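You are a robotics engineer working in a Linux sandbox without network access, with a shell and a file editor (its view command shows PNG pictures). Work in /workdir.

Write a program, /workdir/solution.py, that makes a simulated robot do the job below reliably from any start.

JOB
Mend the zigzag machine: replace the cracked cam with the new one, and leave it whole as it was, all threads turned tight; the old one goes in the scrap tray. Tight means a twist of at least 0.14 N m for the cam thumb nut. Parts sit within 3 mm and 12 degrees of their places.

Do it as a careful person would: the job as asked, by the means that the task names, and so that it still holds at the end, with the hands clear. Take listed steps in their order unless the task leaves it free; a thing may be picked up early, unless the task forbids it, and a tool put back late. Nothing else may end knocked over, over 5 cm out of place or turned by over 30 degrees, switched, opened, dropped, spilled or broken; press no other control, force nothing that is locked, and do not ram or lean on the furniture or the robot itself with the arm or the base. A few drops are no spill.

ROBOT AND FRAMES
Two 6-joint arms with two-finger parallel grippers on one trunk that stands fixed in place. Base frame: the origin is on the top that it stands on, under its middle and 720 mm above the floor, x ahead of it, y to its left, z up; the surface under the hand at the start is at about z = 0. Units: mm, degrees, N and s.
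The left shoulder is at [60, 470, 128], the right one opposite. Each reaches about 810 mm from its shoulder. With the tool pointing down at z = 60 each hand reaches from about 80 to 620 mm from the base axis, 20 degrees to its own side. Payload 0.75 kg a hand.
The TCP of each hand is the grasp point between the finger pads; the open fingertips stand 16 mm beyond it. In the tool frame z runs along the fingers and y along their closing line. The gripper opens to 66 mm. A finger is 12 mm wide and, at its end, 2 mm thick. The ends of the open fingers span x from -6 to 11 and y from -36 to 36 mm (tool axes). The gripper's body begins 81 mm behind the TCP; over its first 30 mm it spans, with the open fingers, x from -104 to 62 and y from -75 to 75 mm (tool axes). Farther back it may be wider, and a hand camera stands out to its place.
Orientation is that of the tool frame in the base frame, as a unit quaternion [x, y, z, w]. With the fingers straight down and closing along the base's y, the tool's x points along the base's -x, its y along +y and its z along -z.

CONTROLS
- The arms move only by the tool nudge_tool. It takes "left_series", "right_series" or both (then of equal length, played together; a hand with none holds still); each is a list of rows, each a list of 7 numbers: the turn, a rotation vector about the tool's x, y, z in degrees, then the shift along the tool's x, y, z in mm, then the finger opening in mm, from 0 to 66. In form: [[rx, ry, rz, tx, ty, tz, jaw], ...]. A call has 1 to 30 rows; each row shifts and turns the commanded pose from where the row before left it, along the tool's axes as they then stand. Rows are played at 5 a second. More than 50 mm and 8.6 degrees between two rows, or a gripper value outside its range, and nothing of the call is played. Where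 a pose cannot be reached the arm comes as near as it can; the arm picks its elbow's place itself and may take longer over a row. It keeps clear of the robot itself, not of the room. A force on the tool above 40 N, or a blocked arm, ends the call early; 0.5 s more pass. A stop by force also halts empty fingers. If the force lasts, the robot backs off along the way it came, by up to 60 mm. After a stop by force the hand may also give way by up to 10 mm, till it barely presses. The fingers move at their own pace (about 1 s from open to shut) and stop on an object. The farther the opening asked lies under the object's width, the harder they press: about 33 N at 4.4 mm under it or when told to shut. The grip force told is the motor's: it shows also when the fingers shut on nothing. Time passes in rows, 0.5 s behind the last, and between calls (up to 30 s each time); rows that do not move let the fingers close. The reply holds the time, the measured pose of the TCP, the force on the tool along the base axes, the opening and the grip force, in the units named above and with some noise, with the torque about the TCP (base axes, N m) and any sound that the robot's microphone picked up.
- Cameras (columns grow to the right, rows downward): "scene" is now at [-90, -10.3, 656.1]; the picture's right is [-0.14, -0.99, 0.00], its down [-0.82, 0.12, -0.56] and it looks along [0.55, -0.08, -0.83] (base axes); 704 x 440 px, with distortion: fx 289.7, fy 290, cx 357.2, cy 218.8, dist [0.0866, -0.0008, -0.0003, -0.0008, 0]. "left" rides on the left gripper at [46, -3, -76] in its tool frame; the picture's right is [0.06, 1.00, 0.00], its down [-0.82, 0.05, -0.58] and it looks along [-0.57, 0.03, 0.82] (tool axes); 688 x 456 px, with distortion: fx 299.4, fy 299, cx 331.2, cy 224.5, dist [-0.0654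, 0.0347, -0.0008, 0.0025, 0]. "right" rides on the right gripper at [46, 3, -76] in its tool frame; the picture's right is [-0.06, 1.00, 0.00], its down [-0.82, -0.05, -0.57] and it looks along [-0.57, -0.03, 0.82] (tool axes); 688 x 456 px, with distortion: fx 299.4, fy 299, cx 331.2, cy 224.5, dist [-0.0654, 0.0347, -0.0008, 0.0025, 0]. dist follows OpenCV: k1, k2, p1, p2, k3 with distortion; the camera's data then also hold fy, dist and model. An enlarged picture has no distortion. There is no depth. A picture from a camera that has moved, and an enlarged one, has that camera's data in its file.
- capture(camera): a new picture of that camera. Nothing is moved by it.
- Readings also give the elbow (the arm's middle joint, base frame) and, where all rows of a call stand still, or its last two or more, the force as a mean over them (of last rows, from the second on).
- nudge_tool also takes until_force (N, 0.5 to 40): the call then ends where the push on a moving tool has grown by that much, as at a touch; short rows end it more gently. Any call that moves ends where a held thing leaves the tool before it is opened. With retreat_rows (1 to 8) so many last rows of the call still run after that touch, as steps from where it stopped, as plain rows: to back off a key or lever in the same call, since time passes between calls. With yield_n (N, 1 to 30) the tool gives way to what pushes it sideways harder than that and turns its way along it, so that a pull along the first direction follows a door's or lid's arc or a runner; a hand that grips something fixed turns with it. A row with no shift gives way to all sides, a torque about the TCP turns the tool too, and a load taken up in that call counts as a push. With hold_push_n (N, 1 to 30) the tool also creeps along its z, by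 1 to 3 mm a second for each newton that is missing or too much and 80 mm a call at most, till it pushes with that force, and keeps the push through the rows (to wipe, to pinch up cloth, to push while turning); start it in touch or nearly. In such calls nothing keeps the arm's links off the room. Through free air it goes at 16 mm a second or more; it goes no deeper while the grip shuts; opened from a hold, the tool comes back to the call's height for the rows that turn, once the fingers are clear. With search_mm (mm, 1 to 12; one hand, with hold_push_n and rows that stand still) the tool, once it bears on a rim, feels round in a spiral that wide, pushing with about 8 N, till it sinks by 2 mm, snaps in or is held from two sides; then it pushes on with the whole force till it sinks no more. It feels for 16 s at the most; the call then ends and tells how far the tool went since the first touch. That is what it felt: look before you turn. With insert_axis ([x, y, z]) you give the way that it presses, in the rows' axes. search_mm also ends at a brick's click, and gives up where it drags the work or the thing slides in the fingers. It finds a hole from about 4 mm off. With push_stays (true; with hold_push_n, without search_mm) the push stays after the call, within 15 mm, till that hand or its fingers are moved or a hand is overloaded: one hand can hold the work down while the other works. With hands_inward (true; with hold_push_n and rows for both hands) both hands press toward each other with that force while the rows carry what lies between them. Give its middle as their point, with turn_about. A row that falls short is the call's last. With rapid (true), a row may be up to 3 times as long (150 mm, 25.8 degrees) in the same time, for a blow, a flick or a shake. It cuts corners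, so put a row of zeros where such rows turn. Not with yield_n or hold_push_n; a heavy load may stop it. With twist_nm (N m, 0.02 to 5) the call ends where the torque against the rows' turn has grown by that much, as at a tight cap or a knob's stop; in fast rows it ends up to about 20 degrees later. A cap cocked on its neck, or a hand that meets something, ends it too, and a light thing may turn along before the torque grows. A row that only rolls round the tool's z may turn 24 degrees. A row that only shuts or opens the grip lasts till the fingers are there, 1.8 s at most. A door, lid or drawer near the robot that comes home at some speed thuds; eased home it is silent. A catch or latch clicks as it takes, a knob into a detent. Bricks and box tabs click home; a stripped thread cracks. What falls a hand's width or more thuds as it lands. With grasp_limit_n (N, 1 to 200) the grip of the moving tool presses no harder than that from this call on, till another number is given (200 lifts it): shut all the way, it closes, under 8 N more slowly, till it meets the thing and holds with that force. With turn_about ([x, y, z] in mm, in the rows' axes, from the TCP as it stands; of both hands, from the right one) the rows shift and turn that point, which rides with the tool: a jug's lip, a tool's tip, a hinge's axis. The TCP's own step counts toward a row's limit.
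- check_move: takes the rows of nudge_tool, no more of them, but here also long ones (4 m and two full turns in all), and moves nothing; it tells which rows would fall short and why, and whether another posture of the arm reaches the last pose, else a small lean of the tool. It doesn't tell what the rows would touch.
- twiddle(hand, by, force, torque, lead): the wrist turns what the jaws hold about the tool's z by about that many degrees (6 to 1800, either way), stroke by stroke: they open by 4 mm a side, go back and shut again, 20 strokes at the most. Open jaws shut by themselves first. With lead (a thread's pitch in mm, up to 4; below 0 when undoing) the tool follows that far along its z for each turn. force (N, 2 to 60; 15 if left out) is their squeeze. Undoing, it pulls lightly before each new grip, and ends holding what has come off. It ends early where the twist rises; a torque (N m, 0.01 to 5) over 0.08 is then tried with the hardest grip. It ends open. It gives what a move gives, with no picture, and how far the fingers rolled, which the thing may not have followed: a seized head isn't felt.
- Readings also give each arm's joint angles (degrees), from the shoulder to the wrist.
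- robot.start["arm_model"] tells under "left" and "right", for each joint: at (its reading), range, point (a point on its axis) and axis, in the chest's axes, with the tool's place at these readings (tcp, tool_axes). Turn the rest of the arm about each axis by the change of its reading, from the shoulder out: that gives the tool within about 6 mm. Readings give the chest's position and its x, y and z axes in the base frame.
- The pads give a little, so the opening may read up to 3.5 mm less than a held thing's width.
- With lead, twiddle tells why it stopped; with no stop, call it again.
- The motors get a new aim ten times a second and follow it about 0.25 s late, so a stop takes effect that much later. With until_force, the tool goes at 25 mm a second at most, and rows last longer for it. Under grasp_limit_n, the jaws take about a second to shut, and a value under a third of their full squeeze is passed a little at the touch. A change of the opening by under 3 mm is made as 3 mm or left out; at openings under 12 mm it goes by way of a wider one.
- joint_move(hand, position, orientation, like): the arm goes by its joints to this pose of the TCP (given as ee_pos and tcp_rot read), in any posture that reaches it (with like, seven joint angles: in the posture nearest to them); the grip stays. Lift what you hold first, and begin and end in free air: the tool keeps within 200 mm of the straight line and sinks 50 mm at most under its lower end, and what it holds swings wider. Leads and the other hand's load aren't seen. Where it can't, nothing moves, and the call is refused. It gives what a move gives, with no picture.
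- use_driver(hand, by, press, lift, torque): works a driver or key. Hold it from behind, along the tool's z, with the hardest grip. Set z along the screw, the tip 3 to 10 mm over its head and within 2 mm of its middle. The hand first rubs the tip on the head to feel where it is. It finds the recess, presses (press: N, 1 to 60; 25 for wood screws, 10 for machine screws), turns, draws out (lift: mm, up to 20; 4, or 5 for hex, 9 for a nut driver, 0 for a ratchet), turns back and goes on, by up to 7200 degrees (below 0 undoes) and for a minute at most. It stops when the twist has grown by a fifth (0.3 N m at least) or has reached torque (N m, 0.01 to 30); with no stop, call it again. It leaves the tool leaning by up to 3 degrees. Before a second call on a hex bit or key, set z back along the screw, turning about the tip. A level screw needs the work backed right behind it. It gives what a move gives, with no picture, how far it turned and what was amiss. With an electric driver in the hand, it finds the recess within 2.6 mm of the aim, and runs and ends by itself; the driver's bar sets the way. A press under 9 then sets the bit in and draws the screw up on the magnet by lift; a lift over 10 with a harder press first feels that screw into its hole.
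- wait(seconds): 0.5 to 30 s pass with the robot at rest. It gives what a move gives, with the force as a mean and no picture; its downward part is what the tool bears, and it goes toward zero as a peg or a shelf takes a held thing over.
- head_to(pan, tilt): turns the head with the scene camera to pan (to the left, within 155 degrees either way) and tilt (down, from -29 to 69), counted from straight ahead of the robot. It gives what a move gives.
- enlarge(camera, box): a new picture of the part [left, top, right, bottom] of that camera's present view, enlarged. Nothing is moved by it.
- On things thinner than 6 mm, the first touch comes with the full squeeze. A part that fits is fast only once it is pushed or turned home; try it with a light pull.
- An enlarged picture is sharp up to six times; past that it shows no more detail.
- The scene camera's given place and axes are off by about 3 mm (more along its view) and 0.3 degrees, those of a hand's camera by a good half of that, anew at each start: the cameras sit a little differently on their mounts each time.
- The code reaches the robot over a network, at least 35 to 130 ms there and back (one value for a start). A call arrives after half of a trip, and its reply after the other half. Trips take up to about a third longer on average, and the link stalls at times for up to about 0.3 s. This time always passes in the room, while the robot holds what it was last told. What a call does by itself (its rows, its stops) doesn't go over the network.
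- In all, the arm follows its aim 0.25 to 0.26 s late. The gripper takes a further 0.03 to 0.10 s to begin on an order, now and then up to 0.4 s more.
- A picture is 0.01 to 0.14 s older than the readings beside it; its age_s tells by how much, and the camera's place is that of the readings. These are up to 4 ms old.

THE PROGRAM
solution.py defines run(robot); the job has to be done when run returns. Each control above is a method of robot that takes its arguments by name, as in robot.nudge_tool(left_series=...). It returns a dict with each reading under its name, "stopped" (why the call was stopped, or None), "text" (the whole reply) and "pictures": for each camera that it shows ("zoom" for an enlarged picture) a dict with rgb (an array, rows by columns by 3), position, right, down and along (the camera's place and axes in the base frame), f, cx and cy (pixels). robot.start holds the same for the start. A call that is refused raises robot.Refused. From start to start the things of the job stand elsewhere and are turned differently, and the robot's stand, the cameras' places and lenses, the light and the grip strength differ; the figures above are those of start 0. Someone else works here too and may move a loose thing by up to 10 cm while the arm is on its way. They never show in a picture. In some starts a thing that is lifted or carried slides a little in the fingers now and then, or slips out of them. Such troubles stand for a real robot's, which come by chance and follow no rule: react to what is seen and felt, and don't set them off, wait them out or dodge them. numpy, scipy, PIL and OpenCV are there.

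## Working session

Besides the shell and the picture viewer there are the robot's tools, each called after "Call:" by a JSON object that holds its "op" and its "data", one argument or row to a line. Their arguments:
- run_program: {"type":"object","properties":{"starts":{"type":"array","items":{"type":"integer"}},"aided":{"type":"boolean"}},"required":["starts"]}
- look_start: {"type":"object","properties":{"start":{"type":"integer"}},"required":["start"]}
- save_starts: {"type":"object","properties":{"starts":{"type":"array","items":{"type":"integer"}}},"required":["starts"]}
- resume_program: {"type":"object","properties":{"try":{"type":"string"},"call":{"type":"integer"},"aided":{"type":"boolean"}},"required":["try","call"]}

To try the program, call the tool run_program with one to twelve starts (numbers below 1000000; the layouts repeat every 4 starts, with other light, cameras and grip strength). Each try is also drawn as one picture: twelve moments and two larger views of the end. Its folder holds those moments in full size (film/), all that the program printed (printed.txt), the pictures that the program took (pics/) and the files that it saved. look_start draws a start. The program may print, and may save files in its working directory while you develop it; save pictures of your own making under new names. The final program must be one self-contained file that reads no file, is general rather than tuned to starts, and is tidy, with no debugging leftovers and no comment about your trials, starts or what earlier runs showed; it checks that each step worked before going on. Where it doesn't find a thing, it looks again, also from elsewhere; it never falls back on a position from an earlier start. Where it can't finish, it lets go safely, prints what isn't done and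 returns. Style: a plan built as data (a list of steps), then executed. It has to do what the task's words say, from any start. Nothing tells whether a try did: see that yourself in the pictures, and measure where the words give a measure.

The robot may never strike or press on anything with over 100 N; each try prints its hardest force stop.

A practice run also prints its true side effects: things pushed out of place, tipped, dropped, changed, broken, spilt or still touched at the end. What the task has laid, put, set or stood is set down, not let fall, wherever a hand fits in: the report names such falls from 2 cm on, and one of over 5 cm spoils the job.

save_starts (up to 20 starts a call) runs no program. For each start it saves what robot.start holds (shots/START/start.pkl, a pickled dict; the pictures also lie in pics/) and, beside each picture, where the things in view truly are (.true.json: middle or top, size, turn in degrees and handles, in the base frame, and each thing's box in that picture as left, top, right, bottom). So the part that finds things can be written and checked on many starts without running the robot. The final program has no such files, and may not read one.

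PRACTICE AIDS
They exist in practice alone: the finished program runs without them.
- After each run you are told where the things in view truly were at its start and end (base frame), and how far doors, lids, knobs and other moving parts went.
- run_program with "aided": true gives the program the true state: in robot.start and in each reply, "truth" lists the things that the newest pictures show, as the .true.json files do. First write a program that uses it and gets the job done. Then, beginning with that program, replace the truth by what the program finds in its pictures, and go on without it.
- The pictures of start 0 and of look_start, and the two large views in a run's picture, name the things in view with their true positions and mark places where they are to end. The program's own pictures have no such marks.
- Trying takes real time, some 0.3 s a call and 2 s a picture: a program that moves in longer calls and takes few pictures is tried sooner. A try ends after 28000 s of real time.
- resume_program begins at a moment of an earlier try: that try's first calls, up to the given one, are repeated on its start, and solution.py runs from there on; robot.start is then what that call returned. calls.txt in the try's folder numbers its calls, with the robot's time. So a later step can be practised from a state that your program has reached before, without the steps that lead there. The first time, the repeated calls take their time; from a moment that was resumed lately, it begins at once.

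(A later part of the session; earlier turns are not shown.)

```bash
cd /workdir && cat src/g_bench.py dev/t5.py dev/hooks.py mk.sh
```

```text
# ---------------------------------------------------------------------------- looking

ON_TABLE = (4, 4, .4, .2, .2, 8)      # spreads of a thing's place (mm) and turn (degrees)
ON_SPINDLE = (.3, .3, .4, .4, .4, 3)
IN_HAND = (1.5, .8, 1.5, 2, 2, 3)


class Bench:
    """The robot's arms and cameras and the things on the table."""

    def __init__(self, robot):
        self.link, self.belief = Link(robot), Belief()
        self.head = HeadCamera(self.link, self.belief)
        self.arms = [Arm(self.link, self.belief, side) for side in ("left", "right")]
        machine_body = [solid(box(a[0], b[0], a[1], b[1]), a[2], b[2]) for a, b in MACHINE_BOXES]
        self.things = {name: Thing(self.belief, name, shape, body) for name, shape, body in (
            ("machine", DECK, machine_body),
            ("cover", COVER, [solid(box(-45, 45, -143, 143), 0, 63), solid(box(-7, 7, -40, 40), 63, 80)]),
            ("nut", NUT, [solid(ring(11.2, corners=12), 0, NUT_HEIGHT)]),
            ("scallop cam", SCALLOP_CAM, CAM_BODY), ("cracked cam", OLD_CAM, CAM_BODY), ("new cam", NEW_CAM, CAM_BODY),
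            ("tray", TRAY, [solid(box(-50, 50, -60, 60), 0, 25)]))}
        self.machine, self.cover, self.nut, self.tray = (self.things[k] for k in ("machine", "cover", "nut", "tray"))

    def known(self):
        return [thing for thing in self.things.values() if thing.anchor is not None]

    def blockers(self, camera, thing):
        """Convex bodies that may stand between the camera and the thing."""
        bodies = []
        for arm in self.arms:
            tool = arm.pose()
            if camera in (self.head, arm.camera):
                bodies += [transform(tool, body) for body in finger_bodies(arm.opening())]
            if camera is self.head:
                pivots = arm.chain.pivots(arm.chain.links(arm.joints))
                ball = solid(ring(38, corners=6), -30, 30)
                bodies += [transform(tool, HAND_POINTS)] + [np.vstack([a + ball, b + ball]) for a, b in zip(pivots, pivots[1:])]
        if thing is self.machine:
            bodies.append(transform(thing.pose(), SHAFT_BLOCKS))
        level = DECK_TOP if thing is self.machine else thing.top()[2]
        for other in self.known():
            covered = self.cover.carrier is self.machine and other.carrier is self.machine and other is not self.cover
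            if other not in (thing, thing.carrier, self.tray) and not covered and other.top()[2] > level + 2:
                bodies += [transform(other.pose(), body) for body in other.body]
        return bodies

    def close_up(self, camera, thing):
        spread = self.belief.spread(lambda: inverse(camera.pose()) @ thing.pose())[1]
        border = solid(box(-1, 1, -1, 1), -1, 1) * (6 + 2.5 * np.sqrt(np.diag(spread)[:3].max()))
        outline = solid(box(-41, 41, -86, 191), DECK_TOP, STUD_TOP) if thing is self.machine else np.vstack(thing.body)
        return camera.picture((transform(thing.pose(), outline)[:, None] + border).reshape(-1, 3),
                              6 if camera is self.head else 2.5)

    def match(self, camera, view, thing):
        """Fits the thing's shape to the view, starting from where the thing is believed to be."""
        view.hidden[:] = 0
        for body in self.blockers(camera, thing):
            view.hide(transform(inverse(camera.pose()), body))

        def measure():
            return inverse(camera.pose()) @ thing.pose()

        return measure, fit_shape(view, thing.shape, measure(), self.belief.spread(measure)[1])

    def see(self, camera, thing, view=None):
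        """Whether the thing shows about where it is believed to be; if so, the belief is refined."""
        measure, fit = self.match(camera, view or self.close_up(camera, thing), thing)
        if fit.good:
            self.belief.learn(measure, fit)
        return fit.good

    def calibrate_hand_camera(self, arm):
        def measure():
            return inverse(arm.camera.pose()) @ arm.pose()

        fit = fit_shape(arm.camera.picture(), finger_edges(arm.opening()), measure(), self.belief.spread(measure)[1])
        if fit.good:
            self.belief.learn(measure, fit)
        return fit.good

    def examine(self, camera, thing, place, sigma):
        """Takes a close look at a place (x, y, z, yaw) where the thing may stand."""
        thing.put(None, upright(*place), sigma)
        view = self.close_up(camera, thing)
        if thing.body is CAM_BODY:
            fit = self.match(camera, view, thing)[1]
            x, y, _ = (camera.pose() @ fit.pose)[:3, 3]
            places = grid([x], [y], [place[2]], np.arange(0, 360, 12))
            fits = [Fit(view, thing.shape, inverse(camera.pose()) @ upright(*p), np.diag(np.square(sigma)), np.zeros(6)) for p in places]
            thing.put(None, upright(*places[np.argmax([fit.merit for fit in fits])]), sigma)
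        return self.see(camera, thing, view)

    def search(self, camera, view, thing, xs, ys, z=0.0, yaws=(0,)):
        """Looks for a thing that stands at height z anywhere within these ranges."""
        step = thing.shape[0].depth * .8
        places = grid(np.arange(*xs, step), np.arange(*ys, step), [z], yaws)
        thing.anchor = None
        view.hidden[:] = 0
        for place in best_places(view, thing.shape[:1], camera.pose(), places, 4 * step, 5):
            if self.examine(camera, thing, place, (step, step, *ON_TABLE[2:])):
                return True
        thing.anchor = None
        return False


def hold(thing_pose, height, azimuth, lean, x=PAD_MIDDLE):
    return pose(transform(thing_pose, [0, 0, height])) @ pointing_down(azimuth, lean) @ pose((-x, 0, -TIP))

def run(robot):
    b = Bench(robot); L, R = b.arms
    for a in b.arms: log(b.calibrate_hand_camera(a), b.belief[a.side + ' camera'])
    view = b.head.turn_to(np.array([260, 60, 100.]))
    log(b.search(b.head, view, b.cover, (100, 500), (-300, 300), 190, np.arange(-40, 41, 4)))
    b.machine.put(None, b.cover.pose() @ inverse(COVER_SEAT), (3, 3, .4, .1, .1, 1)); b.cover.put(b.machine, COVER_SEAT, (.6, .6, .3, .1, .1, .2))
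    b.see(b.head, b.cover)
    new = b.things['new cam']
    log(b.search(b.head, view, new, (0, 600), (-560, 560)))
    b.head.picture(solid(box(80, 210, -330, -190), 0, 25), 6)
    L.find_command(); L.jaw = 50
    def go(a, *path, **k): a.glide(*path, **k); a.settle(path[-1], (2, 3, 2))
    def take(a, t): t.put(a, inverse(a.pose()) @ t.pose(), IN_HAND)
    goal = lambda t, T: T @ inverse(t.local())
    def down(a, t, park):
        go(a, goal(t, shifted(park, z=25)), step=20); b.belief.loosen(t.name, IN_HAND); b.see(a.camera, t); b.see(b.head, t)
        a.glide(goal(t, shifted(park, z=5)), step=6); a.settle(goal(t, shifted(park, z=5)))
        a.glide(goal(t, shifted(park, z=-6)), step=3)
        a.glide(a.pose()); a.set_jaw(a.opening() + 16); t.put(None, park, ON_TABLE)
        a.glide(shifted(a.pose(), z=40), step=10); b.see(a.camera, t); a.glide(shifted(a.pose(), z=230)); b.see(b.head, t)
    g = lambda dz: shifted(hold(b.cover.pose(), 65, yaw_of(b.cover.pose()) - 90, 10), z=dz)
    go(L, pose((220, 300, 340)) @ pointing_down(-45, 10), g(60))
    b.see(L.camera, b.cover)
    go(L, g(25)); b.see(L.camera, b.cover)
    L.glide(g(0), step=6); L.settle(g(0))
    log('grip', L.set_jaw(0)); take(L, b.cover); b.see(L.camera, b.cover)
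    L.glide(shifted(L.pose(), z=80), step=8)
    park = upright(460, 230, 0, 0)
    L.glide(goal(b.cover, upright(260, 200, 270)), goal(b.cover, shifted(park, z=270)), step=20)
    down(L, b.cover, park)
    blue, old, nut = b.things['scallop cam'], b.things['cracked cam'], b.nut
    old.put(b.machine, upright(0, 0, 201), ON_SPINDLE); blue.put(b.machine, upright(0, 0, 217), ON_SPINDLE); nut.put(b.machine, upright(0, 0, 233), ON_SPINDLE)
    b.see(b.head, b.machine); b.see(b.head, blue); b.see(b.head, nut)
    g = lambda dz, lean=0, az=-74: shifted(hold(nut.pose(), 2.5, az, lean, 0), z=dz)
    L.jaw = 40
    go(L, shifted(g(60, 12), y=150), g(60, 12))
    b.see(L.camera, b.machine); b.see(L.camera, blue); b.see(L.camera, nut)
    go(L, g(20))
    b.see(L.camera, b.machine); b.see(L.camera, blue); b.see(L.camera, nut)
    L.glide(g(0), step=6); L.settle(g(0), (.7, 1, .7)); rise = 0
    for i in range(16):
        L.set_jaw(32); L.roll(L.joints[5] + 135)
        az = yaw_of(L.pose() @ DOWN)
        L.settle(g(rise, 0, az), (.8, 1.2, 1)); L.set_jaw(0)
        L.roll(-270); before = L.pose()
        L.glide(shifted(before, z=6), step=3); lifted = L.pose()[2, 3] - before[2, 3]
        b.head.picture(transform(nut.pose(), solid(ring(40), -30, 40)), 6); log('stroke', i, 'lifted', lifted, truth('nut'))
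        if lifted > 3.5: break
        L.glide(before); rise += .75
    nut.put(L, inverse(before) @ shifted(nut.pose(), z=rise), IN_HAND)
    L.glide(shifted(L.pose(), z=12), step=4); b.see(L.camera, nut)
    L.roll(L.joints[5]); b.see(L.camera, nut); b.see(b.head, nut)
    park = upright(300, 430, 0, yaw_of(nut.pose()) + 60)
    L.glide(goal(nut, shifted(nut.pose(), y=80)), goal(nut, shifted(park, z=260)))
    down(L, nut, park)
    b.see(b.head, blue)
    for a, cam, az, park in ((L, blue, -74, upright(320, 320, 0, 50)), (R, old, 74, upright(149, -263, 4, -45))):
        g = lambda dz: shifted(hold(cam.pose(), 9.8, az, 12), z=dz)
        a.find_command(); a.jaw = 44
        go(a, shifted(g(70), y=-2 * az), g(70)); b.see(a.camera, b.machine); b.see(a.camera, cam)
        go(a, g(30)); b.see(a.camera, b.machine); b.see(a.camera, cam)
        a.glide(g(0), step=6); a.settle(g(0)); b.see(a.camera, cam); a.set_jaw(0); take(a, cam); b.see(a.camera, cam)
        T = a.pose()
        for dz in (10, 20, 35, 50, 85):
            a.glide(shifted(T, z=dz), step=4); b.see(a.camera, cam); b.see(b.head, cam)
        b.see(a.camera, b.machine); a.camera.picture(transform(b.machine.pose(), solid(ring(25), 197, 260)), 2.5)
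        a.glide(goal(cam, shifted(park, z=270)))
        down(a, cam, park)
        b.head.picture(transform(b.machine.pose(), solid(ring(30), 197, 250)), 6)
        a.glide(a.home)
    b.head.picture(transform(b.machine.pose(), solid(ring(30), 197, 250)), 6)
    go(L, shifted(hold(b.machine.pose(), 270, -74, 12), y=150), shifted(hold(b.machine.pose(), 270, -74, 12), y=15))
    b.see(L.camera, b.machine); L.camera.picture(transform(b.machine.pose(), solid(ring(12), 197, 245)), 5)
    go(L, shifted(hold(b.machine.pose(), 255, -74, 25), y=15))
    b.see(L.camera, b.machine); L.camera.picture(transform(b.machine.pose(), solid(ring(12), 197, 245)), 5)
    go(L, shifted(hold(b.machine.pose(), 255, 0, 0), x=-10))
    b.see(L.camera, b.machine); L.camera.picture(transform(b.machine.pose(), solid(ring(12), 197, 245)), 5)

# ======================= development hooks (not part of the final program)
import builtins, pickle, time
np.set_printoptions(precision=2, suppress=True, linewidth=220)
_log = open('log.txt', 'w'); _fits = []; _calls = []; _state = {}
def log(*a): builtins.print(f"[{len(_calls):3d}]", *a, file=_log, flush=True)
def v6(T): return np.r_[T[:3, 3], yaw_of(T), tilt_of(T)]
_call = Link.call
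def call(self, control, **k):
    try: r = _call(self, control, **k)
    except Trouble as e: log('REFUSED', e); raise
    _calls.append((control, k, {a: b for a, b in r.items() if a != 'pictures'}))
    if 'truth' in r: _state['truth'] = {t['name']: t for t in r['truth'] if 'centre' in t}
    if r.get('stopped'): log('STOPPED', control, r['stopped'])
    if control in ('twiddle',) or 'hold_push_n' in k: log(control, {a: b for a, b in k.items() if 'series' not in a}, '|', ' ; '.join(l for l in r['text'].split('\n') if not l.startswith(('left_', 'right_', 'chest', 'head pan'))))
    return r
Link.call = call
_NAMES = {'cover': 'top cover', 'nut': 'cam thumb nut', 'tray': 'scrap tray'}
def truth(name):
    t = _state.get('truth', {}).get(_NAMES.get(name, name))
    return f"TRUE {t['centre']} yaw {t['yaw'] + 90} tilt {t['tilt']} z {t['foot_top_z']}" if t else ''
_picture = Camera.picture
def picture(self, *a, **k):
    v = _picture(self, *a, **k); v.number = sum(c[0] == 'enlarge' for c in _calls) - 1; return v
Camera.picture = picture
_match = Bench.match
def match(self, camera, view, thing):
    t = time.process_time(); measure, fit = _match(self, camera, view, thing); guess = measure(); S = self.belief.spread(measure)[1]
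    _fits.append(dict(call=len(_calls), zoom=view.number, camera=camera.name, thing=thing.name, guess=guess, S=S, pose=fit.pose, good=fit.good, support=fit.support, hidden=np.packbits(view.hidden), held=isinstance(thing.carrier, Arm), on=getattr(thing.carrier, 'name', None), world=camera.pose()))
    log(f"  see {thing.name} by {camera.name}: {'ok ' if fit.good else 'BAD'} sup {fit.support:.2f} n {fit.count} sh {np.array(fit.shares)} step {fit.step} m2 {fit.step @ np.linalg.solve(S, fit.step):.1f} cpu {time.process_time() - t:.1f}")
    return measure, fit
Bench.match = match
_see = Bench.see
def see(self, camera, thing, *a, **k):
    r = _see(self, camera, thing, *a, **k)
    if r:
        T = thing.pose(); log(f"      -> mid {transform(T, [0, 0, thing.height / 2 if thing is not self.machine else 0])} foot {T[2, 3]:.1f} yaw {yaw_of(T):.1f} tilt {tilt_of(T):.1f}", truth(thing.name), f"in hand {self.belief[thing.name]}" if isinstance(thing.carrier, Arm) else '', f"err {camera.arm.errors()}" if camera is not self.head else '')
    return r
Bench.see = see
def _wrap(name):
    old = getattr(Arm, name)
    def new(self, *path, **k):
        r = old(self, *path, **k); R = self.link.readings; T = self.pose() @ TIPS; s = self.side
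        extra = f"miss {T[:3, 3] - (path[-1] @ TIPS)[:3, 3]} {to_vector(T @ inverse(path[-1] @ TIPS))[3:]}" if np.ndim(path[-1]) == 2 else f"{path} {k} -> {r} T {R[s + '_torque']}"
        log(f"  {s[0]} {name} t={R['clock']:.0f} tips {T[:3, 3]} {extra} q {np.round(self.joints).astype(int)} F {R[s + '_contact_force']} jaw {self.opening()}/{R[s + '_grasp_force']}")
        return r
    setattr(Arm, name, new)
for _n in ('glide', 'trim', 'roll', 'set_jaw'): _wrap(_n)
_run = run
def run(robot):
    import traceback
    try: _run(robot)
    except Exception: log(traceback.format_exc()); builtins.print(traceback.format_exc()[-800:])
    finally:
        pickle.dump(_fits, open('fits.pkl', 'wb')); pickle.dump(_calls, open('calls.pkl', 'wb')); log('cpu', time.process_time())
#!/bin/bash
# usage: mk.sh [test file]  - builds solution.py with development hooks
cd /workdir
if [ -n "$1" ]; then cat src/[a-g]_*.py $1 dev/hooks.py > solution.py; else cat src/*.py dev/hooks.py > solution.py; fi
python3 -m py_compile solution.py && echo built
```

```bash
cd /workdir && ls runs runs/012_start1 && cat runs/012_start1/log.txt | cut -c1-260 | head -120; cat mont.py tl.py vt.py
```

```text
runs:
002_start1
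003_start2
004_start0
005_start0
006_start0
006_start1
006_start2
007_start2
008_start0
009_start0
010_start0
011_start0
012_start1

runs/012_start1:
calls.pkl
calls.txt
film
film.png
fits.pkl
log.txt
pics
printed.txt
solution.py
[  1] True [ 0.4  -0.05  0.3  -0.01 -0.12 -0.1 ]
[  2] True [-0.42 -1.12 -3.31 -0.    0.05  0.  ]
[  5]   see cover by scene: ok  sup 0.98 n 112 sh [0.98 1.  ] step [-11.65   3.     0.8   -0.01   0.     0.38] m2 1.4 cpu 0.5
[  5]       -> mid [195.29  57.95 230.01] foot 190.0 yaw 0.4 tilt 0.0 TRUE [195.0, 57.0, 230.0] yaw 0.0 tilt 0 z [190.0, 270.0]  
[  5] True
[  6]   see cover by scene: ok  sup 0.96 n 110 sh [0.95 1.  ] step [ 0.11 -0.07 -0.02 -0.01 -0.05  0.  ] m2 0.0 cpu 0.5
[  6]       -> mid [195.2   57.93 229.99] foot 190.0 yaw 0.4 tilt 0.0 TRUE [195.0, 57.0, 230.0] yaw 0.0 tilt 0 z [190.0, 270.0]  
[  7]   see new cam by scene: ok  sup 0.84 n 52 sh [0.75 1.   1.  ] step [-2.15 -1.68 -0.2  -0.08  0.   29.51] m2 14.2 cpu 0.2
[  7]   see new cam by scene: ok  sup 0.82 n 51 sh [0.75 1.   0.89] step [-0.24 -0.06  0.08 -0.02 -0.03 -5.82] m2 0.6 cpu 0.3
[  7]       -> mid [163.32 318.98   8.02] foot 0.0 yaw 30.2 tilt 0.0 TRUE [165.0, 320.0, 8.0] yaw 25.0 tilt 0 z [0.0, 16.0]  
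[  7] True
[ 10]   l glide t=13 tips [194.67  55.55 314.96] miss [-0.6   0.69 -0.57] [-0.06  0.21  0.18] q [ 70  13  53   4 104 -18] F [-3.6, 10.5, -9.1] jaw 49.9/0.1
[ 11]   see cover by left: ok  sup 0.87 n 63 sh [0.92 0.65] step [ 0.39 -6.71 -1.15 -0.47 -1.35 -2.33] m2 1.2 cpu 0.5
[ 11]       -> mid [195.2   57.87 229.97] foot 190.0 yaw 0.3 tilt 0.0 TRUE [195.0, 57.0, 230.0] yaw 0.0 tilt 0 z [190.0, 270.0]  err [-0.97 -0.25  0.08  0.92  0.95  1.8 ]
[ 12]   l glide t=15 tips [196.62  54.58 280.73] miss [ 1.42 -0.15  0.2 ] [ 0.04 -0.08  0.11] q [ 71  11  64   2  95 -21] F [3.7, -10.2, 5.3] jaw 49.9/0.0
[ 13]   see cover by left: ok  sup 0.81 n 52 sh [0.85 0.69] step [ 0.22  0.28 -0.04  0.03 -0.04 -0.01] m2 0.1 cpu 0.0
[ 13]       -> mid [195.2   57.85 229.98] foot 190.0 yaw 0.3 tilt 0.0 TRUE [195.0, 57.0, 230.0] yaw 0.0 tilt 0 z [190.0, 270.0]  err [-0.97 -0.21  0.01  0.98  0.96  1.81]
[ 14]   l glide t=17 tips [196.29  54.48 254.47] miss [ 1.08 -0.22 -1.07] [-0.08 -0.1   0.05] q [ 71   9  71   2  90 -21] F [3.6, -11.3, 5.0] jaw 49.9/0.0
[ 15]   l trim t=18 tips [195.63  54.83 254.57] miss [ 0.43  0.12 -0.96] [0.09 0.06 0.03] q [ 71   9  71   2  90 -21] F [-0.5, 1.2, -4.3] jaw 49.9/0.0
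[ 16]   l set_jaw t=20 tips [194.98  55.23 255.98] (0,) {} -> 13.5 T [-0.04, -0.14, 0.01] q [ 71   9  70   2  90 -21] F [-0.6, 1.8, -0.7] jaw 13.5/33.2
[ 16] grip 13.5
[ 17]   see cover by left: ok  sup 0.94 n 31 sh [1.   0.81] step [-0.23  0.17 -0.41  0.09  0.06  0.05] m2 0.1 cpu 0.0
[ 17]       -> mid [195.36  57.72 229.9 ] foot 189.9 yaw 0.3 tilt 0.0 TRUE [195.0, 57.0, 230.0] yaw 0.0 tilt 0 z [190.0, 270.0] in hand [-0.23  0.15 -0.4   0.07  0.06  0.05] err [-0.97 -0.21  0.01  0.97  0.98  1.81]
[ 18]   l glide t=23 tips [194.88  56.23 335.04] miss [-0.45  1.2  -1.28] [ 0.46  0.04 -0.1 ] q [ 71  17  44   3 110 -20] F [-4.0, 11.9, -12.7] jaw 13.5/32.7
[ 19]   l glide t=28 tips [464.39 227.13 327.72] miss [ 4.46 -0.18 -8.69] [-1.23 -2.39  0.37] q [ 28  34  15  10 123 -58] F [-0.3, -0.1, -0.8] jaw 13.5/33.1
[ 20]   l glide t=32 tips [460.29 229.61  88.91] miss [ 0.37  2.31 -2.5 ] [0.13 0.11 0.22] q [ 28  21  86   8  69 -68] F [0.4, -0.2, 1.6] jaw 13.5/33.2
[ 21]   l trim t=33 tips [459.66 228.2   88.96] miss [-0.26  0.9  -2.46] [-0.21  0.25 -0.05] q [ 28  21  86   9  69 -68] F [-1.4, 2.0, -5.2] jaw 13.5/32.8
[ 22]   see cover by left: ok  sup 0.94 n 31 sh [1.   0.81] step [-0.01  0.08  0.03  0.03  0.11  0.03] m2 0.0 cpu 0.0
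[ 22]       -> mid [459.44 230.62  63.31] foot 23.3 yaw -0.1 tilt 0.4 TRUE [460.0, 228.0, 62.0] yaw -1.0 tilt 0 z [22.0, 103.0] in hand [-0.24  0.23 -0.38  0.11  0.17  0.07] err [-0.95 -0.2   0.01  0.96  0.97  1.8 ]
[ 23]   see cover by scene: ok  sup 0.97 n 82 sh [0.99 0.82] step [-0.84 -2.76 -1.08  0.22  0.42 -0.09] m2 1.7 cpu 0.5
[ 23]       -> mid [458.06 228.36  62.29] foot 22.3 yaw -0.1 tilt 0.7 TRUE [460.0, 228.0, 63.0] yaw -1.0 tilt 0 z [22.0, 103.0] in hand [-0.29  0.24 -0.37  0.14  0.27  0.1 ] 
[ 24]   l glide t=35 tips [459.03 227.06  69.26] miss [-0.72 -0.23 -2.12] [ 0.17  0.24 -0.15] q [ 28  22  88   9  65 -69] F [0.2, -0.5, 1.4] jaw 13.5/32.7
[ 25]   l trim t=36 tips [459.45 227.59  69.25] miss [-0.3   0.3  -2.13] [ 0.25  0.16 -0.14] q [ 28  22  88   9  65 -69] F [0.7, 0.3, -5.0] jaw 13.5/33.3
[ 26]   l trim t=38 tips [459.38 227.63  69.53] miss [-0.37  0.33 -1.85] [0.34 0.11 0.19] q [ 28  22  88   8  65 -68] F [2.7, -1.4, -5.1] jaw 13.5/32.7
[ 27]   l trim t=39 tips [459.38 227.53  69.73] miss [-0.37  0.24 -1.65] [0.34 0.11 0.19] q [ 28  22  88   8  65 -68] F [2.8, -0.7, -4.5] jaw 13.5/32.8
[ 28]   l trim t=40 tips [459.12 227.42  70.25] miss [-0.62  0.13 -1.13] [ 0.34  0.24 -0.15] q [ 28  22  88   9  65 -69] F [-0.7, 0.9, -4.0] jaw 13.5/33.2
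[ 29]   l glide t=42 tips [460.83 226.82  65.44] miss [ 1.09 -0.48  5.06] [-0.08 -0.32 -0.01] q [ 28  22  89   9  64 -69] F [2.2, -0.9, 10.3] jaw 13.5/33.1
[ 30]   l glide t=43 tips [460.06 227.03  65.85] miss [-0.78  0.22  0.41] [ 0.08  0.24 -0.02] q [ 28  22  89   9  64 -69] F [-4.9, 1.5, -2.4] jaw 13.5/33.3
[ 31]   l set_jaw t=44 tips [461.62 226.05  65.94] (29.5,) {} -> 29.5 T [0.11, 0.04, 0.03] q [ 28  22  89   9  63 -69] F [3.6, -2.3, -0.8] jaw 29.5/0.1
[ 32]   l glide t=46 tips [461.52 226.44 104.39] miss [-0.1   0.39 -1.56] [ 0.16  0.14 -0.35] q [ 28  20  84   8  70 -68] F [0.8, -0.2, -4.9] jaw 29.5/0.1
[ 33]   see cover by left: ok  sup 0.89 n 45 sh [1.   0.65] step [-0.4  -0.26 -0.04  0.02  0.09 -0.42] m2 0.0 cpu 0.5
[ 33]       -> mid [459.88 229.78  40.01] foot 0.0 yaw -0.4 tilt 0.0 TRUE [462.0, 229.0, 40.0] yaw -1.0 tilt 0 z [0.0, 80.0]  err [-0.6  -0.09 -0.06  0.9   1.11  2.18]
[ 34]   l glide t=49 tips [459.22 227.8  323.92] miss [ -2.55   1.88 -10.81] [-0.69 -1.78 -0.09] q [ 28  28  27   9 116 -61] F [1.0, -0.1, -2.9] jaw 29.5/0.0
[ 35]   see cover by scene: ok  sup 1.00 n 114 sh [1. 1.] step [ 0.38  0.24 -0.84  0.03  0.15  0.16] m2 1.6 cpu 0.0
[ 35]       -> mid [460.52 230.11  39.86] foot -0.1 yaw -0.2 tilt 0.1 TRUE [462.0, 229.0, 40.0] yaw -1.0 tilt 0 z [0.0, 80.0]  
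[ 36]   see machine by scene: ok  sup 0.74 n 95 sh [0.48 1.   1.  ] step [ 0.15 -0.28 -0.18  0.03  0.09 -0.16] m2 1.6 cpu 2.0
[ 36]       -> mid [195.57   5.36   0.  ] foot 0.0 yaw 0.4 tilt 0.0   
[ 37]   see scallop cam by scene: BAD sup 0.54 n 15 sh [0.54 0.   0.  ] step [-0.65  0.05 -0.3  -0.01 -0.09 -0.54] m2 2.6 cpu 0.7
[ 38]   see nut by scene: ok  sup 0.68 n 27 sh [0.46 1.  ] step [-0.09  0.05 -0.04 -0.03  0.01 -0.  ] m2 0.1 cpu 0.5
[ 38]       -> mid [195.39   5.38 238.96] foot 233.0 yaw 0.4 tilt 0.0 TRUE [195.0, 5.0, 239.0] yaw 0.0 tilt 0 z [233.0, 245.0]  
[ 39]   l glide t=58 tips [195.6    5.1  297.84] miss [ 0.21 -0.28  2.38] [-0.04 -0.03 -0.27] q [ 74  22  44  -1 102  -3] F [-2.7, 13.6, -9.4] jaw 39.4/0.0
[ 40]   see machine by left: ok  sup 0.93 n 56 sh [0.89 0.   1.  ] step [-1.71 -0.34 -1.73  0.12  0.18  0.21] m2 1.1 cpu 0.7
[ 40]       -> mid [195.43   5.48  -0.01] foot -0.0 yaw 0.4 tilt 0.0   err [-0.74 -0.36 -0.01  0.77  1.11  1.97]
[ 41]   see scallop cam by left: BAD sup 0.43 n 13 sh [0.43 0.   0.  ] step [-0.04  1.04  0.26 -0.08  0.07 -0.33] m2 3.6 cpu 0.7
[ 42]   see nut by left: ok  sup 0.60 n 24 sh [0.33 1.  ] step [ 0.17 -0.01  0.11  0.02  0.02  0.01] m2 0.2 cpu 0.5
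[ 42]       -> mid [195.33   5.41 238.98] foot 233.0 yaw 0.4 tilt 0.0 TRUE [195.0, 5.0, 239.0] yaw 0.0 tilt 0 z [233.0, 245.0]  err [-0.69 -0.35 -0.02  0.72  1.1   1.99]
[ 43]   l glide t=62 tips [195.36   5.33 256.66] miss [ 0.03 -0.08  1.18] [-0.03  0.12  0.04] q [ 75  33  33  -1 113  -2] F [-0.8, 3.0, -0.5] jaw 39.4/0.1
[ 44]   see machine by left: ok  sup 0.87 n 53 sh [0.77 1.   1.  ] step [ 0.2   0.39  0.07  0.03 -0.01  0.09] m2 0.1 cpu 0.0
[ 44]       -> mid [195.4    5.45  -0.01] foot -0.0 yaw 0.4 tilt 0.0   err [-0.68 -0.35  0.    0.76  1.06  1.95]
[ 45]   see scallop cam by left: BAD sup 0.32 n 10 sh [0.32 0.   0.  ] step [-0.15  0.14  0.11  0.01 -0.02 -4.83] m2 2.8 cpu 0.7
[ 46]   see nut by left: BAD sup 0.55 n 22 sh [0.25 1.  ] step [ 0.06  0.06  0.09 -0.02 -0.    0.01] m2 0.1 cpu 0.5
[ 47]   l glide t=65 tips [195.13   4.85 233.05] miss [-0.19 -0.58 -2.43] [-0.07  0.17 -0.1 ] q [ 75  29  44  -1 106  -2] F [5.5, -17.2, 7.2] jaw 39.4/0.1
[ 48]   l trim t=66 tips [195.68   6.05 235.43] miss [ 0.36  0.62 -0.06] [-0.12 -0.08 -0.1 ] q [ 75  29  44  -1 106  -2] F [0.3, 0.9, -4.1] jaw 39.4/0.0
[ 49]   l trim t=67 tips [195.93   4.74 235.71] miss [ 0.61 -0.69  0.22] [-0.51 -0.21 -0.09] q [ 75  29  44  -1 106  -2] F [2.9, -7.5, 4.2] jaw 39.4/0.0
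[ 50]   l trim t=68 tips [195.27   6.49 234.33] miss [-0.04  1.06 -1.15] [ 0.04 -0.06 -0.09] q [ 75  29  44  -1 106  -2] F [0.2, 2.8, -2.8] jaw 39.4/0.1
[ 51]   l trim t=70 tips [195.49   4.63 235.81] miss [ 0.17 -0.8   0.33] [-0.53 -0.05 -0.09] q [ 75  29  44  -1 106  -2] F [1.9, -5.9, 2.1] jaw 39.4/0.1
[ 52]   l trim t=71 tips [194.71   6.3  234.74] miss [-0.61  0.87 -0.74] [ 0.09  0.19 -0.1 ] q [ 75  29  44  -1 107  -2] F [-1.4, 4.2, -2.8] jaw 39.4/0.2
[ 53]   l trim t=72 tips [195.95   5.32 237.39] miss [ 0.63 -0.1   1.9 ] [-0.58 -0.3  -0.09] q [ 75  29  44  -1 106  -2] F [-0.5, 4.8, -3.1] jaw 39.4/0.0
[ 54]   l trim t=73 tips [194.33   5.27 236.42] miss [-0.98 -0.16  0.93] [-0.39  0.13 -0.19] q [ 75  29  44  -1 106  -2] F [-0.5, 3.3, 0.8] jaw 39.4/0.1
[ 55]   l trim t=74 tips [195.59   5.71 236.51] miss [0.27 0.28 1.02] [-0.28 -0.1   0.23] q [ 75  29  44  -1 106  -2] F [-0.1, 1.5, 1.0] jaw 39.4/0.1
[ 56]   l set_jaw t=76 tips [195.61   5.73 236.31] (32,) {} -> 31.5 T [-0.05, -0.05, -0.02] q [ 75  29  43  -1 106  -2] F [-1.8, 5.3, -1.8] jaw 31.5/0.1
[ 57]   l roll t=78 tips [196.1    5.41 234.81] (np.float64(133.08226878405182),) {} -> None T [-0.14, 0.04, 0.07] q [  75   29   44   -1  106 -134] F [-0.5, 4.7, -2.0] jaw 31.5/0.1
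[ 58]   l set_jaw t=79 tips [195.6    5.49 235.02] (0,) {} -> 20.2 T [-0.39, -0.02, 0.11] q [  75   29   43   -1  107 -135] F [-3.6, 10.6, 0.2] jaw 20.2/32.9
[ 59]   l roll t=82 tips [194.68   5.21 235.64] (-270,) {} -> None T [0.35, 0.17, -0.07] q [  75   29   44   -1  106 -175] F [3.2, -11.7, 11.5] jaw 20.2/33.1
[ 60]   l glide t=84 tips [195.14   5.17 235.75] miss [ 0.46 -0.04 -5.89] [ 0.2  -0.01  0.04] q [  75   29   44   -1  106 -175] F [-4.7, 13.7, -1.7] jaw 20.2/33.4
[ 61] stroke 0 lifted 0.11095926949451496 TRUE [195.0, 5.0, 240.0] yaw -50.0 tilt 0 z [234.0, 246.0]
[ 62]   l glide t=86 tips [195.17   5.   235.69] miss [ 0.49 -0.21  0.05] [-0.68 -0.18  0.05] q [  75   28   45   -1  105 -175] F [3.2, -13.3, 9.8] jaw 20.2/33.0
[ 63]   l set_jaw t=88 tips [195.19   5.13 235.79] (32,) {} -> 32.2 T [0.06, -0.02, 0.05] q [  75   28   45   -1  105 -175] F [0.3, -2.6, 1.0] jaw 32.2/0.1
[ 64]   l roll t=88 tips [194.11   6.68 238.23] (np.float64(-40.0),) {} -> None T [-0.08, -0.14, -0.11] q [  74   28   45    0  106 -175] F [-4.3, 13.9, -7.6] jaw 32.2/0.1
[ 65]   l trim t=90 tips [197.01   2.34 229.52] miss [ 1.69 -3.09 -6.72] [-0.97 -0.06  0.14] q [  74   29   46   -1  104 -175] F [2.6, -6.0, 4.2] jaw 32.2/0.1
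[ 66]   l trim t=92 tips [193.68   4.68 236.85] miss [-1.63 -0.74  0.62] [-0.88  0.67 -0.07] q [  74   29   44    0  106 -175] F [-1.7, 2.6, -3.5] jaw 32.2/0.1
[ 67]   l trim t=93 tips [197.01   4.69 237.  ] miss [ 1.69 -0.73  0.77] [-0.92 -0.15  0.2 ] q [  74   29   44   -1  105 -175] F [0.7, -2.0, 2.6] jaw 32.2/0.1
[ 68]   l trim t=94 tips [197.06   4.97 230.44] miss [ 1.75 -0.46 -5.79] [-0.21  0.01  0.21] q [  74   29   45   -1  105 -175] F [1.9, -9.8, 5.2] jaw 32.2/0.0
[ 69]   l trim t=95 tips [193.73   4.99 235.86] miss [-1.59 -0.44 -0.37] [-0.84  0.83 -0.03] q [  74   29   44    0  106 -175] F [1.1, -8.8, 2.3] jaw 32.2/0.1
[ 70]   l trim t=96 tips [197.56   4.49 234.91] miss [ 2.24 -0.93 -1.32] [-0.88  0.01  0.28] q [  74   29   44   -1  105 -175] F [3.5, -9.6, 5.9] jaw 32.2/0.0
[ 71]   l trim t=97 tips [195.08   5.67 234.85] miss [-0.23  0.24 -1.38] [-0.57  0.6   0.11] q [  74   29   45    0  106 -175] F [1.6, -5.5, 1.5] jaw 32.2/0.1
[ 72]   l trim t=99 tips [196.03   5.4  237.23] miss [ 0.72 -0.03  1.  ] [-0.86  0.42  0.19] q [  74   29   44    0  106 -175] F [1.7, -3.6, 1.0] jaw 32.2/0.1
[ 73]   l set_jaw t=100 tips [194.82   5.83 237.43] (0,) {} -> 20.6 T [-0.08, -0.11, 0.02] q [  74   29   44    0  106 -175] F [-2.3, 7.5, 0.9] jaw 20.6/33.5
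[ 74]   l roll t=101 tips [194.86   5.83 237.44] (-270,) {} -> None T [0.12, -0.2, -0.09] q [  74   29   44    0  106 -175] F [-0.3, -1.2, -0.3] jaw 20.6/33.3
[ 75]   l glide t=102 tips [194.86   5.83 237.44] miss [ 0. -0. -6.] [-0. -0.  0.] q [  74   29   44    0  106 -175] F [-1.4, 0.8, 0.4] jaw 20.6/33.4
[ 76] stroke 1 lifted 1.4210854715202004e-13 TRUE [195.0, 5.0, 240.0] yaw -10.0 tilt 0 z [234.0, 246.0]
[ 77]   l glide t=103 tips [194.89   5.71 237.49] miss [ 0.03 -0.12  0.05] [-0.72 -0.15  0.03] q [  74   28   45    0  105 -175] F [2.6, -11.7, 11.3] jaw 20.6/33.2
[ 78]   l set_jaw t=104 tips [196.68   5.25 234.59] (32,) {} -> 31.5 T [0.12, -0.04, -0.03] q [  74   28   46    0  104 -175] F [1.9, -9.7, 5.0] jaw 31.5/0.1
[ 79]   l roll t=105 tips [197.13   5.35 234.1 ] (np.float64(-40.0),) {} -> None T [0.11, -0.1, -0.04] q [  74   28   46    0  104 -175] F [2.5, -10.4, 5.3] jaw 31.5/0.1
[ 80]   l trim t=107 tips [197.05   4.69 231.75] miss [ 1.74 -0.74 -5.23] [-2.1   1.55  0.19] q [  73   27   47    1  103 -175] F [2.0, -8.2, 1.3] jaw 31.5/0.1
[ 81]   l trim t=108 tips [195.82   6.87 234.3 ] miss [ 0.51  1.44 -2.68] [-1.84  2.24  0.2 ] q [  73   27   47    2  104 -175] F [-2.1, 3.1, -5.4] jaw 31.5/0.1
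[ 82]   l trim t=109 tips [196.23   5.99 234.39] miss [ 0.92  0.57 -2.59] [-2.1   2.22  0.24] q [  73   27   47    2  104 -175] F [-2.6, 7.0, -5.0] jaw 31.5/0.3
[ 83]   l trim t=110 tips [196.9    5.56 234.78] miss [ 1.58  0.13 -2.21] [-2.23  2.02  0.27] q [  73   27   47    2  104 -175] F [1.3, -6.3, 1.5] jaw 31.5/0.0
[ 84]   l trim t=112 tips [197.02   5.03 233.57] miss [ 1.7  -0.4  -3.41] [-2.33  1.96  0.28] q [  73   27   47    2  103 -175] F [3.5, -12.8, 5.6] jaw 31.5/0.1
[ 85]   l trim t=113 tips [197.78   4.96 233.06] miss [ 2.46 -0.46 -3.92] [-2.21  1.76  0.32] q [  73   27   47    2  103 -175] F [4.6, -15.6, 5.6] jaw 31.5/0.0
[ 86]   l trim t=114 tips [197.36   6.06 233.65] miss [ 2.04  0.64 -3.33] [-2.21  1.76  0.31] q [  73   27   47    2  103 -175] F [4.6, -12.9, 3.5] jaw 31.5/0.0
[ 87]   l trim t=115 tips [197.26   6.06 233.25] miss [ 1.94  0.63 -3.73] [-2.21  1.76  0.31] q [  73   27   47    2  103 -175] F [5.0, -16.6, 6.4] jaw 31.5/0.0
[ 88]   l set_jaw t=116 tips [195.06   6.57 233.54] (0,) {} -> 20.6 T [0.06, -0.11, 0.08] q [  73   27   48    2  102 -175] F [-0.3, -1.5, 0.8] jaw 20.6/33.5
[ 89]   l roll t=118 tips [194.35   6.86 233.72] (-270,) {} -> None T [-0.05, -0.42, -0.11] q [  74   26   49    2  102 -175] F [0.7, -2.6, -0.1] jaw 20.6/33.1
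[ 90]   l glide t=118 tips [194.35   6.86 233.72] miss [ 0.  0. -6.] [0. 0. 0.] q [  74   26   49    2  102 -175] F [-2.3, 1.2, -0.5] jaw 20.6/32.8
[ 91] stroke 2 lifted 0.0 
[ 92]   l glide t=120 tips [194.36   6.76 233.78] miss [ 0.01 -0.1   0.06] [-0.97 -0.1   0.1 ] q [  74   25   50    2  101 -175] F [2.7, -15.5, 8.1] jaw 20.6/33.0
[ 93]   l set_jaw t=121 tips [197.25   7.98 233.3 ] (32,) {} -> 31.6 T [0.05, 0.09, 0.06] q [  73   25   51    2  101 -175] F [2.9, -10.6, 5.6] jaw 31.6/0.1
[ 94]   l roll t=122 tips [197.64   8.18 233.3 ] (np.float64(-40.0),) {} -> None T [-0.01, -0.11, -0.04] q [  73   25   51    2  101 -175] F [1.4, -5.9, 2.1] jaw 31.6/0.1
[ 95]   l trim t=124 tips [195.24   4.26 232.85] miss [-0.08 -1.16 -4.89] [-4.75  2.73 -0.06] q [  73   25   51    3   99 -175] F [2.4, -8.5, 2.1] jaw 31.6/0.1
[ 96]   l trim t=125 tips [196.04   5.51 233.27] miss [ 0.72  0.08 -4.47] [-4.61  2.98  0.11] q [  73   25   51    4  100 -175] F [0.9, -4.6, -0.5] jaw 31.6/0.1
[ 97]   l trim t=126 tips [196.04   5.51 233.57] miss [ 0.73  0.08 -4.17] [-4.61  2.98  0.1 ] q [  73   25   51    4  100 -175] F [0.7, -4.2, -0.2] jaw 31.6/0.0
[ 98]   l trim t=127 tips [196.74   4.92 234.34] miss [ 1.42 -0.51 -3.4 ] [-4.93  2.66  0.12] q [  73   25   51    3   99 -175] F [4.6, -16.5, 6.4] jaw 31.6/0.0
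[ 99]   l trim t=128 tips [197.46   5.24 234.23] miss [ 2.14 -0.18 -3.5 ] [-4.87  2.56  0.19] q [  73   25   51    3   99 -175] F [5.7, -15.8, 6.2] jaw 31.6/0.1
[100]   l trim t=129 tips [197.35   5.44 234.13] miss [ 2.04  0.01 -3.61] [-4.87  2.56  0.19] q [  73   25   51    3   99 -175] F [6.5, -16.0, 6.1] jaw 31.6/0.1
[101]   l trim t=131 tips [196.38   7.05 235.2 ] miss [ 1.06  1.62 -2.54] [-5.16  2.39  0.16] q [  73   24   52    3   99 -175] F [2.5, -11.1, 2.4] jaw 31.6/0.1
[102]   l trim t=132 tips [195.98   5.37 234.3 ] miss [ 0.66 -0.06 -3.44] [-5.73  2.45  0.15] q [  73   24   53    3   98 -175] F [4.2, -14.0, 5.3] jaw 31.6/0.1
[103]   l set_jaw t=133 tips [194.91   6.   234.21] (0,) {} -> 20.6 T [0.25, 0.06, 0.1] q [  73   24   53    4   98 -175] F [5.3, -14.3, 5.2] jaw 20.6/33.0
[104]   l roll t=134 tips [194.26   5.83 234.4 ] (-270,) {} -> None T [0.28, -0.56, -0.12] q [  73   24   53    4   98 -175] F [3.9, -15.0, 6.0] jaw 20.8/33.1
[105]   l glide t=135 tips [194.24   5.9  234.41] miss [-0.02  0.07 -6.  ] [-0.09  0.07  0.03] q [  73   23   53    4   97 -175] F [4.0, -13.8, 7.1] jaw 20.8/32.9
import sys
from PIL import Image, ImageDraw
def mont(files,out,cols=2,scale=1.0,label=True):
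    ims=[Image.open(f).convert('RGB') for f in files]
    W=int(max(i.size[0] for i in ims)*scale);H=int(max(i.size[1] for i in ims)*scale)
    rows=(len(ims)+cols-1)//cols
    m=Image.new('RGB',(W*cols,H*rows))
    for i,im in enumerate(ims):
        im=im.resize((int(im.size[0]*scale),int(im.size[1]*scale)),Image.LANCZOS)
        if label: ImageDraw.Draw(im).text((3,3),'/'.join(files[i].split('/')[-3:]).replace('/pics',''),fill=(255,255,0))
        m.paste(im,((i%cols)*W,(i//cols)*H))
    m.save(out)
if __name__=='__main__':
    mont(sys.argv[4:],sys.argv[1],int(sys.argv[2]),float(sys.argv[3]))
import numpy as np, json, cv2, glob, pickle
from PIL import Image, ImageDraw
from scipy.spatial.transform import Rotation as Rot
np.set_printoptions(precision=2,suppress=True,linewidth=200)
def load(f):
    f=f.replace('.png','')
    c=json.load(open(f+'.json'))
    for k in('position','right','down','along'):c[k]=np.array(c[k],float)
    c['rgb']=np.array(Image.open(f+'.png').convert('RGB')); return c
def projP(c,P):
    d=P-c['position']; z=d@c['along']; x=d@c['right']/z; y=d@c['down']/z
    D=c.get('dist')
    if D is not None:
        r=x*x+y*y;k=1+D[0]*r+D[1]*r*r
        x,y=x*k+2*D[2]*x*y+D[3]*(r+2*x*x),y*k+D[2]*(r+2*y*y)+2*D[3]*x*y
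    return np.stack([c['f']*x+c['cx'],c.get('fy',c['f'])*y+c['cy']],-1)
def ortho(c,z,x0,x1,y0,y1,s=4,grid=10):
    # image up = +x, right = -y
    xs=x1-(np.arange(int((x1-x0)*s))+.5)/s; ys=y1-(np.arange(int((y1-y0)*s))+.5)/s
    X,Y=np.meshgrid(xs,ys,indexing='ij'); uv=projP(c,np.stack([X,Y,0*X+z],-1)).astype(np.float32)
    im=Image.fromarray(cv2.remap(c['rgb'],uv[...,0],uv[...,1],cv2.INTER_CUBIC)); d=ImageDraw.Draw(im)
    if grid:
        for x in np.arange(np.ceil(x0/grid)*grid,x1,grid):
            v=(x1-x)*s; d.text((0,v-5),str(int(x)),fill=(255,255,0))
            for y in np.arange(np.ceil(y0/grid)*grid,y1,grid):
                u=(y1-y)*s; d.line([u-2,v,u+2,v],fill=(255,255,0)); d.line([u,v-2,u,v+2],fill=(255,255,0))
        for y in np.arange(np.ceil(y0/grid)*grid,y1,grid):
            d.text(((y1-y)*s-8,0),str(int(y)),fill=(255,255,0))
    return im
def stack(ims,out,cols=1):
    ims=[Image.fromarray(i) if isinstance(i,np.ndarray) else i for i in ims]
    W=max(i.size[0] for i in ims);H=max(i.size[1] for i in ims); rows=(len(ims)+cols-1)//cols
    m=Image.new('RGB',(W*cols,H*rows))
    for i,im in enumerate(ims): m.paste(im,((i%cols)*W,(i//cols)*H))
    m.save(out)
from tl import *
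import os
for f in('a_head','b_shapes','c_models','d_vision'):
    if os.path.exists(f'/workdir/src/{f}.py'): exec(open(f'/workdir/src/{f}.py').read())
def overlay(view,shape,T,s=1,crop=None):
    im=cv2.resize(view.rgb.astype('u1'),None,fx=s,fy=s,interpolation=cv2.INTER_CUBIC)
    S=Samples(shape,T); shown,found,off,n=nearest_edges(view,S,T,2.5); U=view.pixels(transform(T,S.points))
    for u,a,b,o in zip(U,shown,found,off):
        if abs(u).max()<3000: cv2.circle(im,tuple(int(v) for v in (u+.5)*s),1,(0,255,0) if b and abs(o)<1.5 else (255,0,255) if a else (90,90,0),-1)
    return im
def bundle(items,make,p0,sig,iters=3,verbose=True):
    """items: list of (view,guess,cov,T); make(p)->shape. Refines p and the poses."""
    names=list(sig); p=dict(p0); Ts=[it[3] for it in items]
    for it in range(iters):
        A=np.diag([1/sig[k]**2 for k in names]); b=-A@np.array([p[k]-p0[k] for k in names]); res=[]
        shape=make(p); var=[make({**p,k:p[k]+.02}) for k in names]
        for i,(view,guess,cov,_) in enumerate(items):
            fit=Fit(view,shape,guess,cov,to_vector(inverse(guess)@Ts[i])); T=Ts[i]=fit.pose
            S=Samples(shape,T); shown,found,off,n=nearest_edges(view,S,T,3)
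            X=transform(T,S.points); pull=(view.f/X[:,2:]*np.c_[n,-(n*X[:,:2]).sum(1)/X[:,2]])@T[:3,:3]
            J=np.c_[pull,np.radians(np.cross(S.points,pull))]; eye=inverse(T)[:3,3]; K=[]
            for v in var:
                pts=[e.seen_from(eye)[0] for e in v]; d=(np.array([pts[g][k] for g,k in zip(S.group,S.number)])-S.points)/.02
                d[abs(d).max(1)>5]=0; K.append((pull*d).sum(1))
            K=np.array(K).T; w=found*S.weight/(1+(off/1.2)**2)**2*4; Wi=np.linalg.inv(cov)
            H=np.linalg.inv(J.T@(J*w[:,None])+Wi); B=K.T@(J*w[:,None])
            A+=K.T@(K*w[:,None])-B@H@B.T; b+=K.T@(w*off)-B@H@(J.T@(w*off)-Wi@fit.step); res.append((fit.support,np.median(abs(off[found]))))
        d=np.linalg.solve(A,b)
        for k,x in zip(names,d): p[k]+=float(x)
        if verbose and it==iters-1: print({k:(round(p[k],2),round(float(s),2)) for k,s in zip(names,np.sqrt(np.diag(np.linalg.inv(A))))},'support,res',np.mean(res,0),'min',np.min(res,0))
    return p,Ts
def undist(c):
    c=dict(c)
    if 'dist' in c:
        K=np.array([[c['f'],0,c['cx']],[0,c['fy'],c['cy']],[0,0,1]]); K2=K.copy(); K2[1,1]=c['f']
        c['rgb']=cv2.undistort(c['rgb'],K,np.array(c['dist'],float),None,K2)
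    return c
def camcov(T,st,sr):
    "covariance, in the object's axes, of camera errors"
    J=derivative(lambda x:inverse(from_vector(x))@T,np.zeros(6)); return J@np.diag([st**2]*3+[sr**2]*3)@J.T
```

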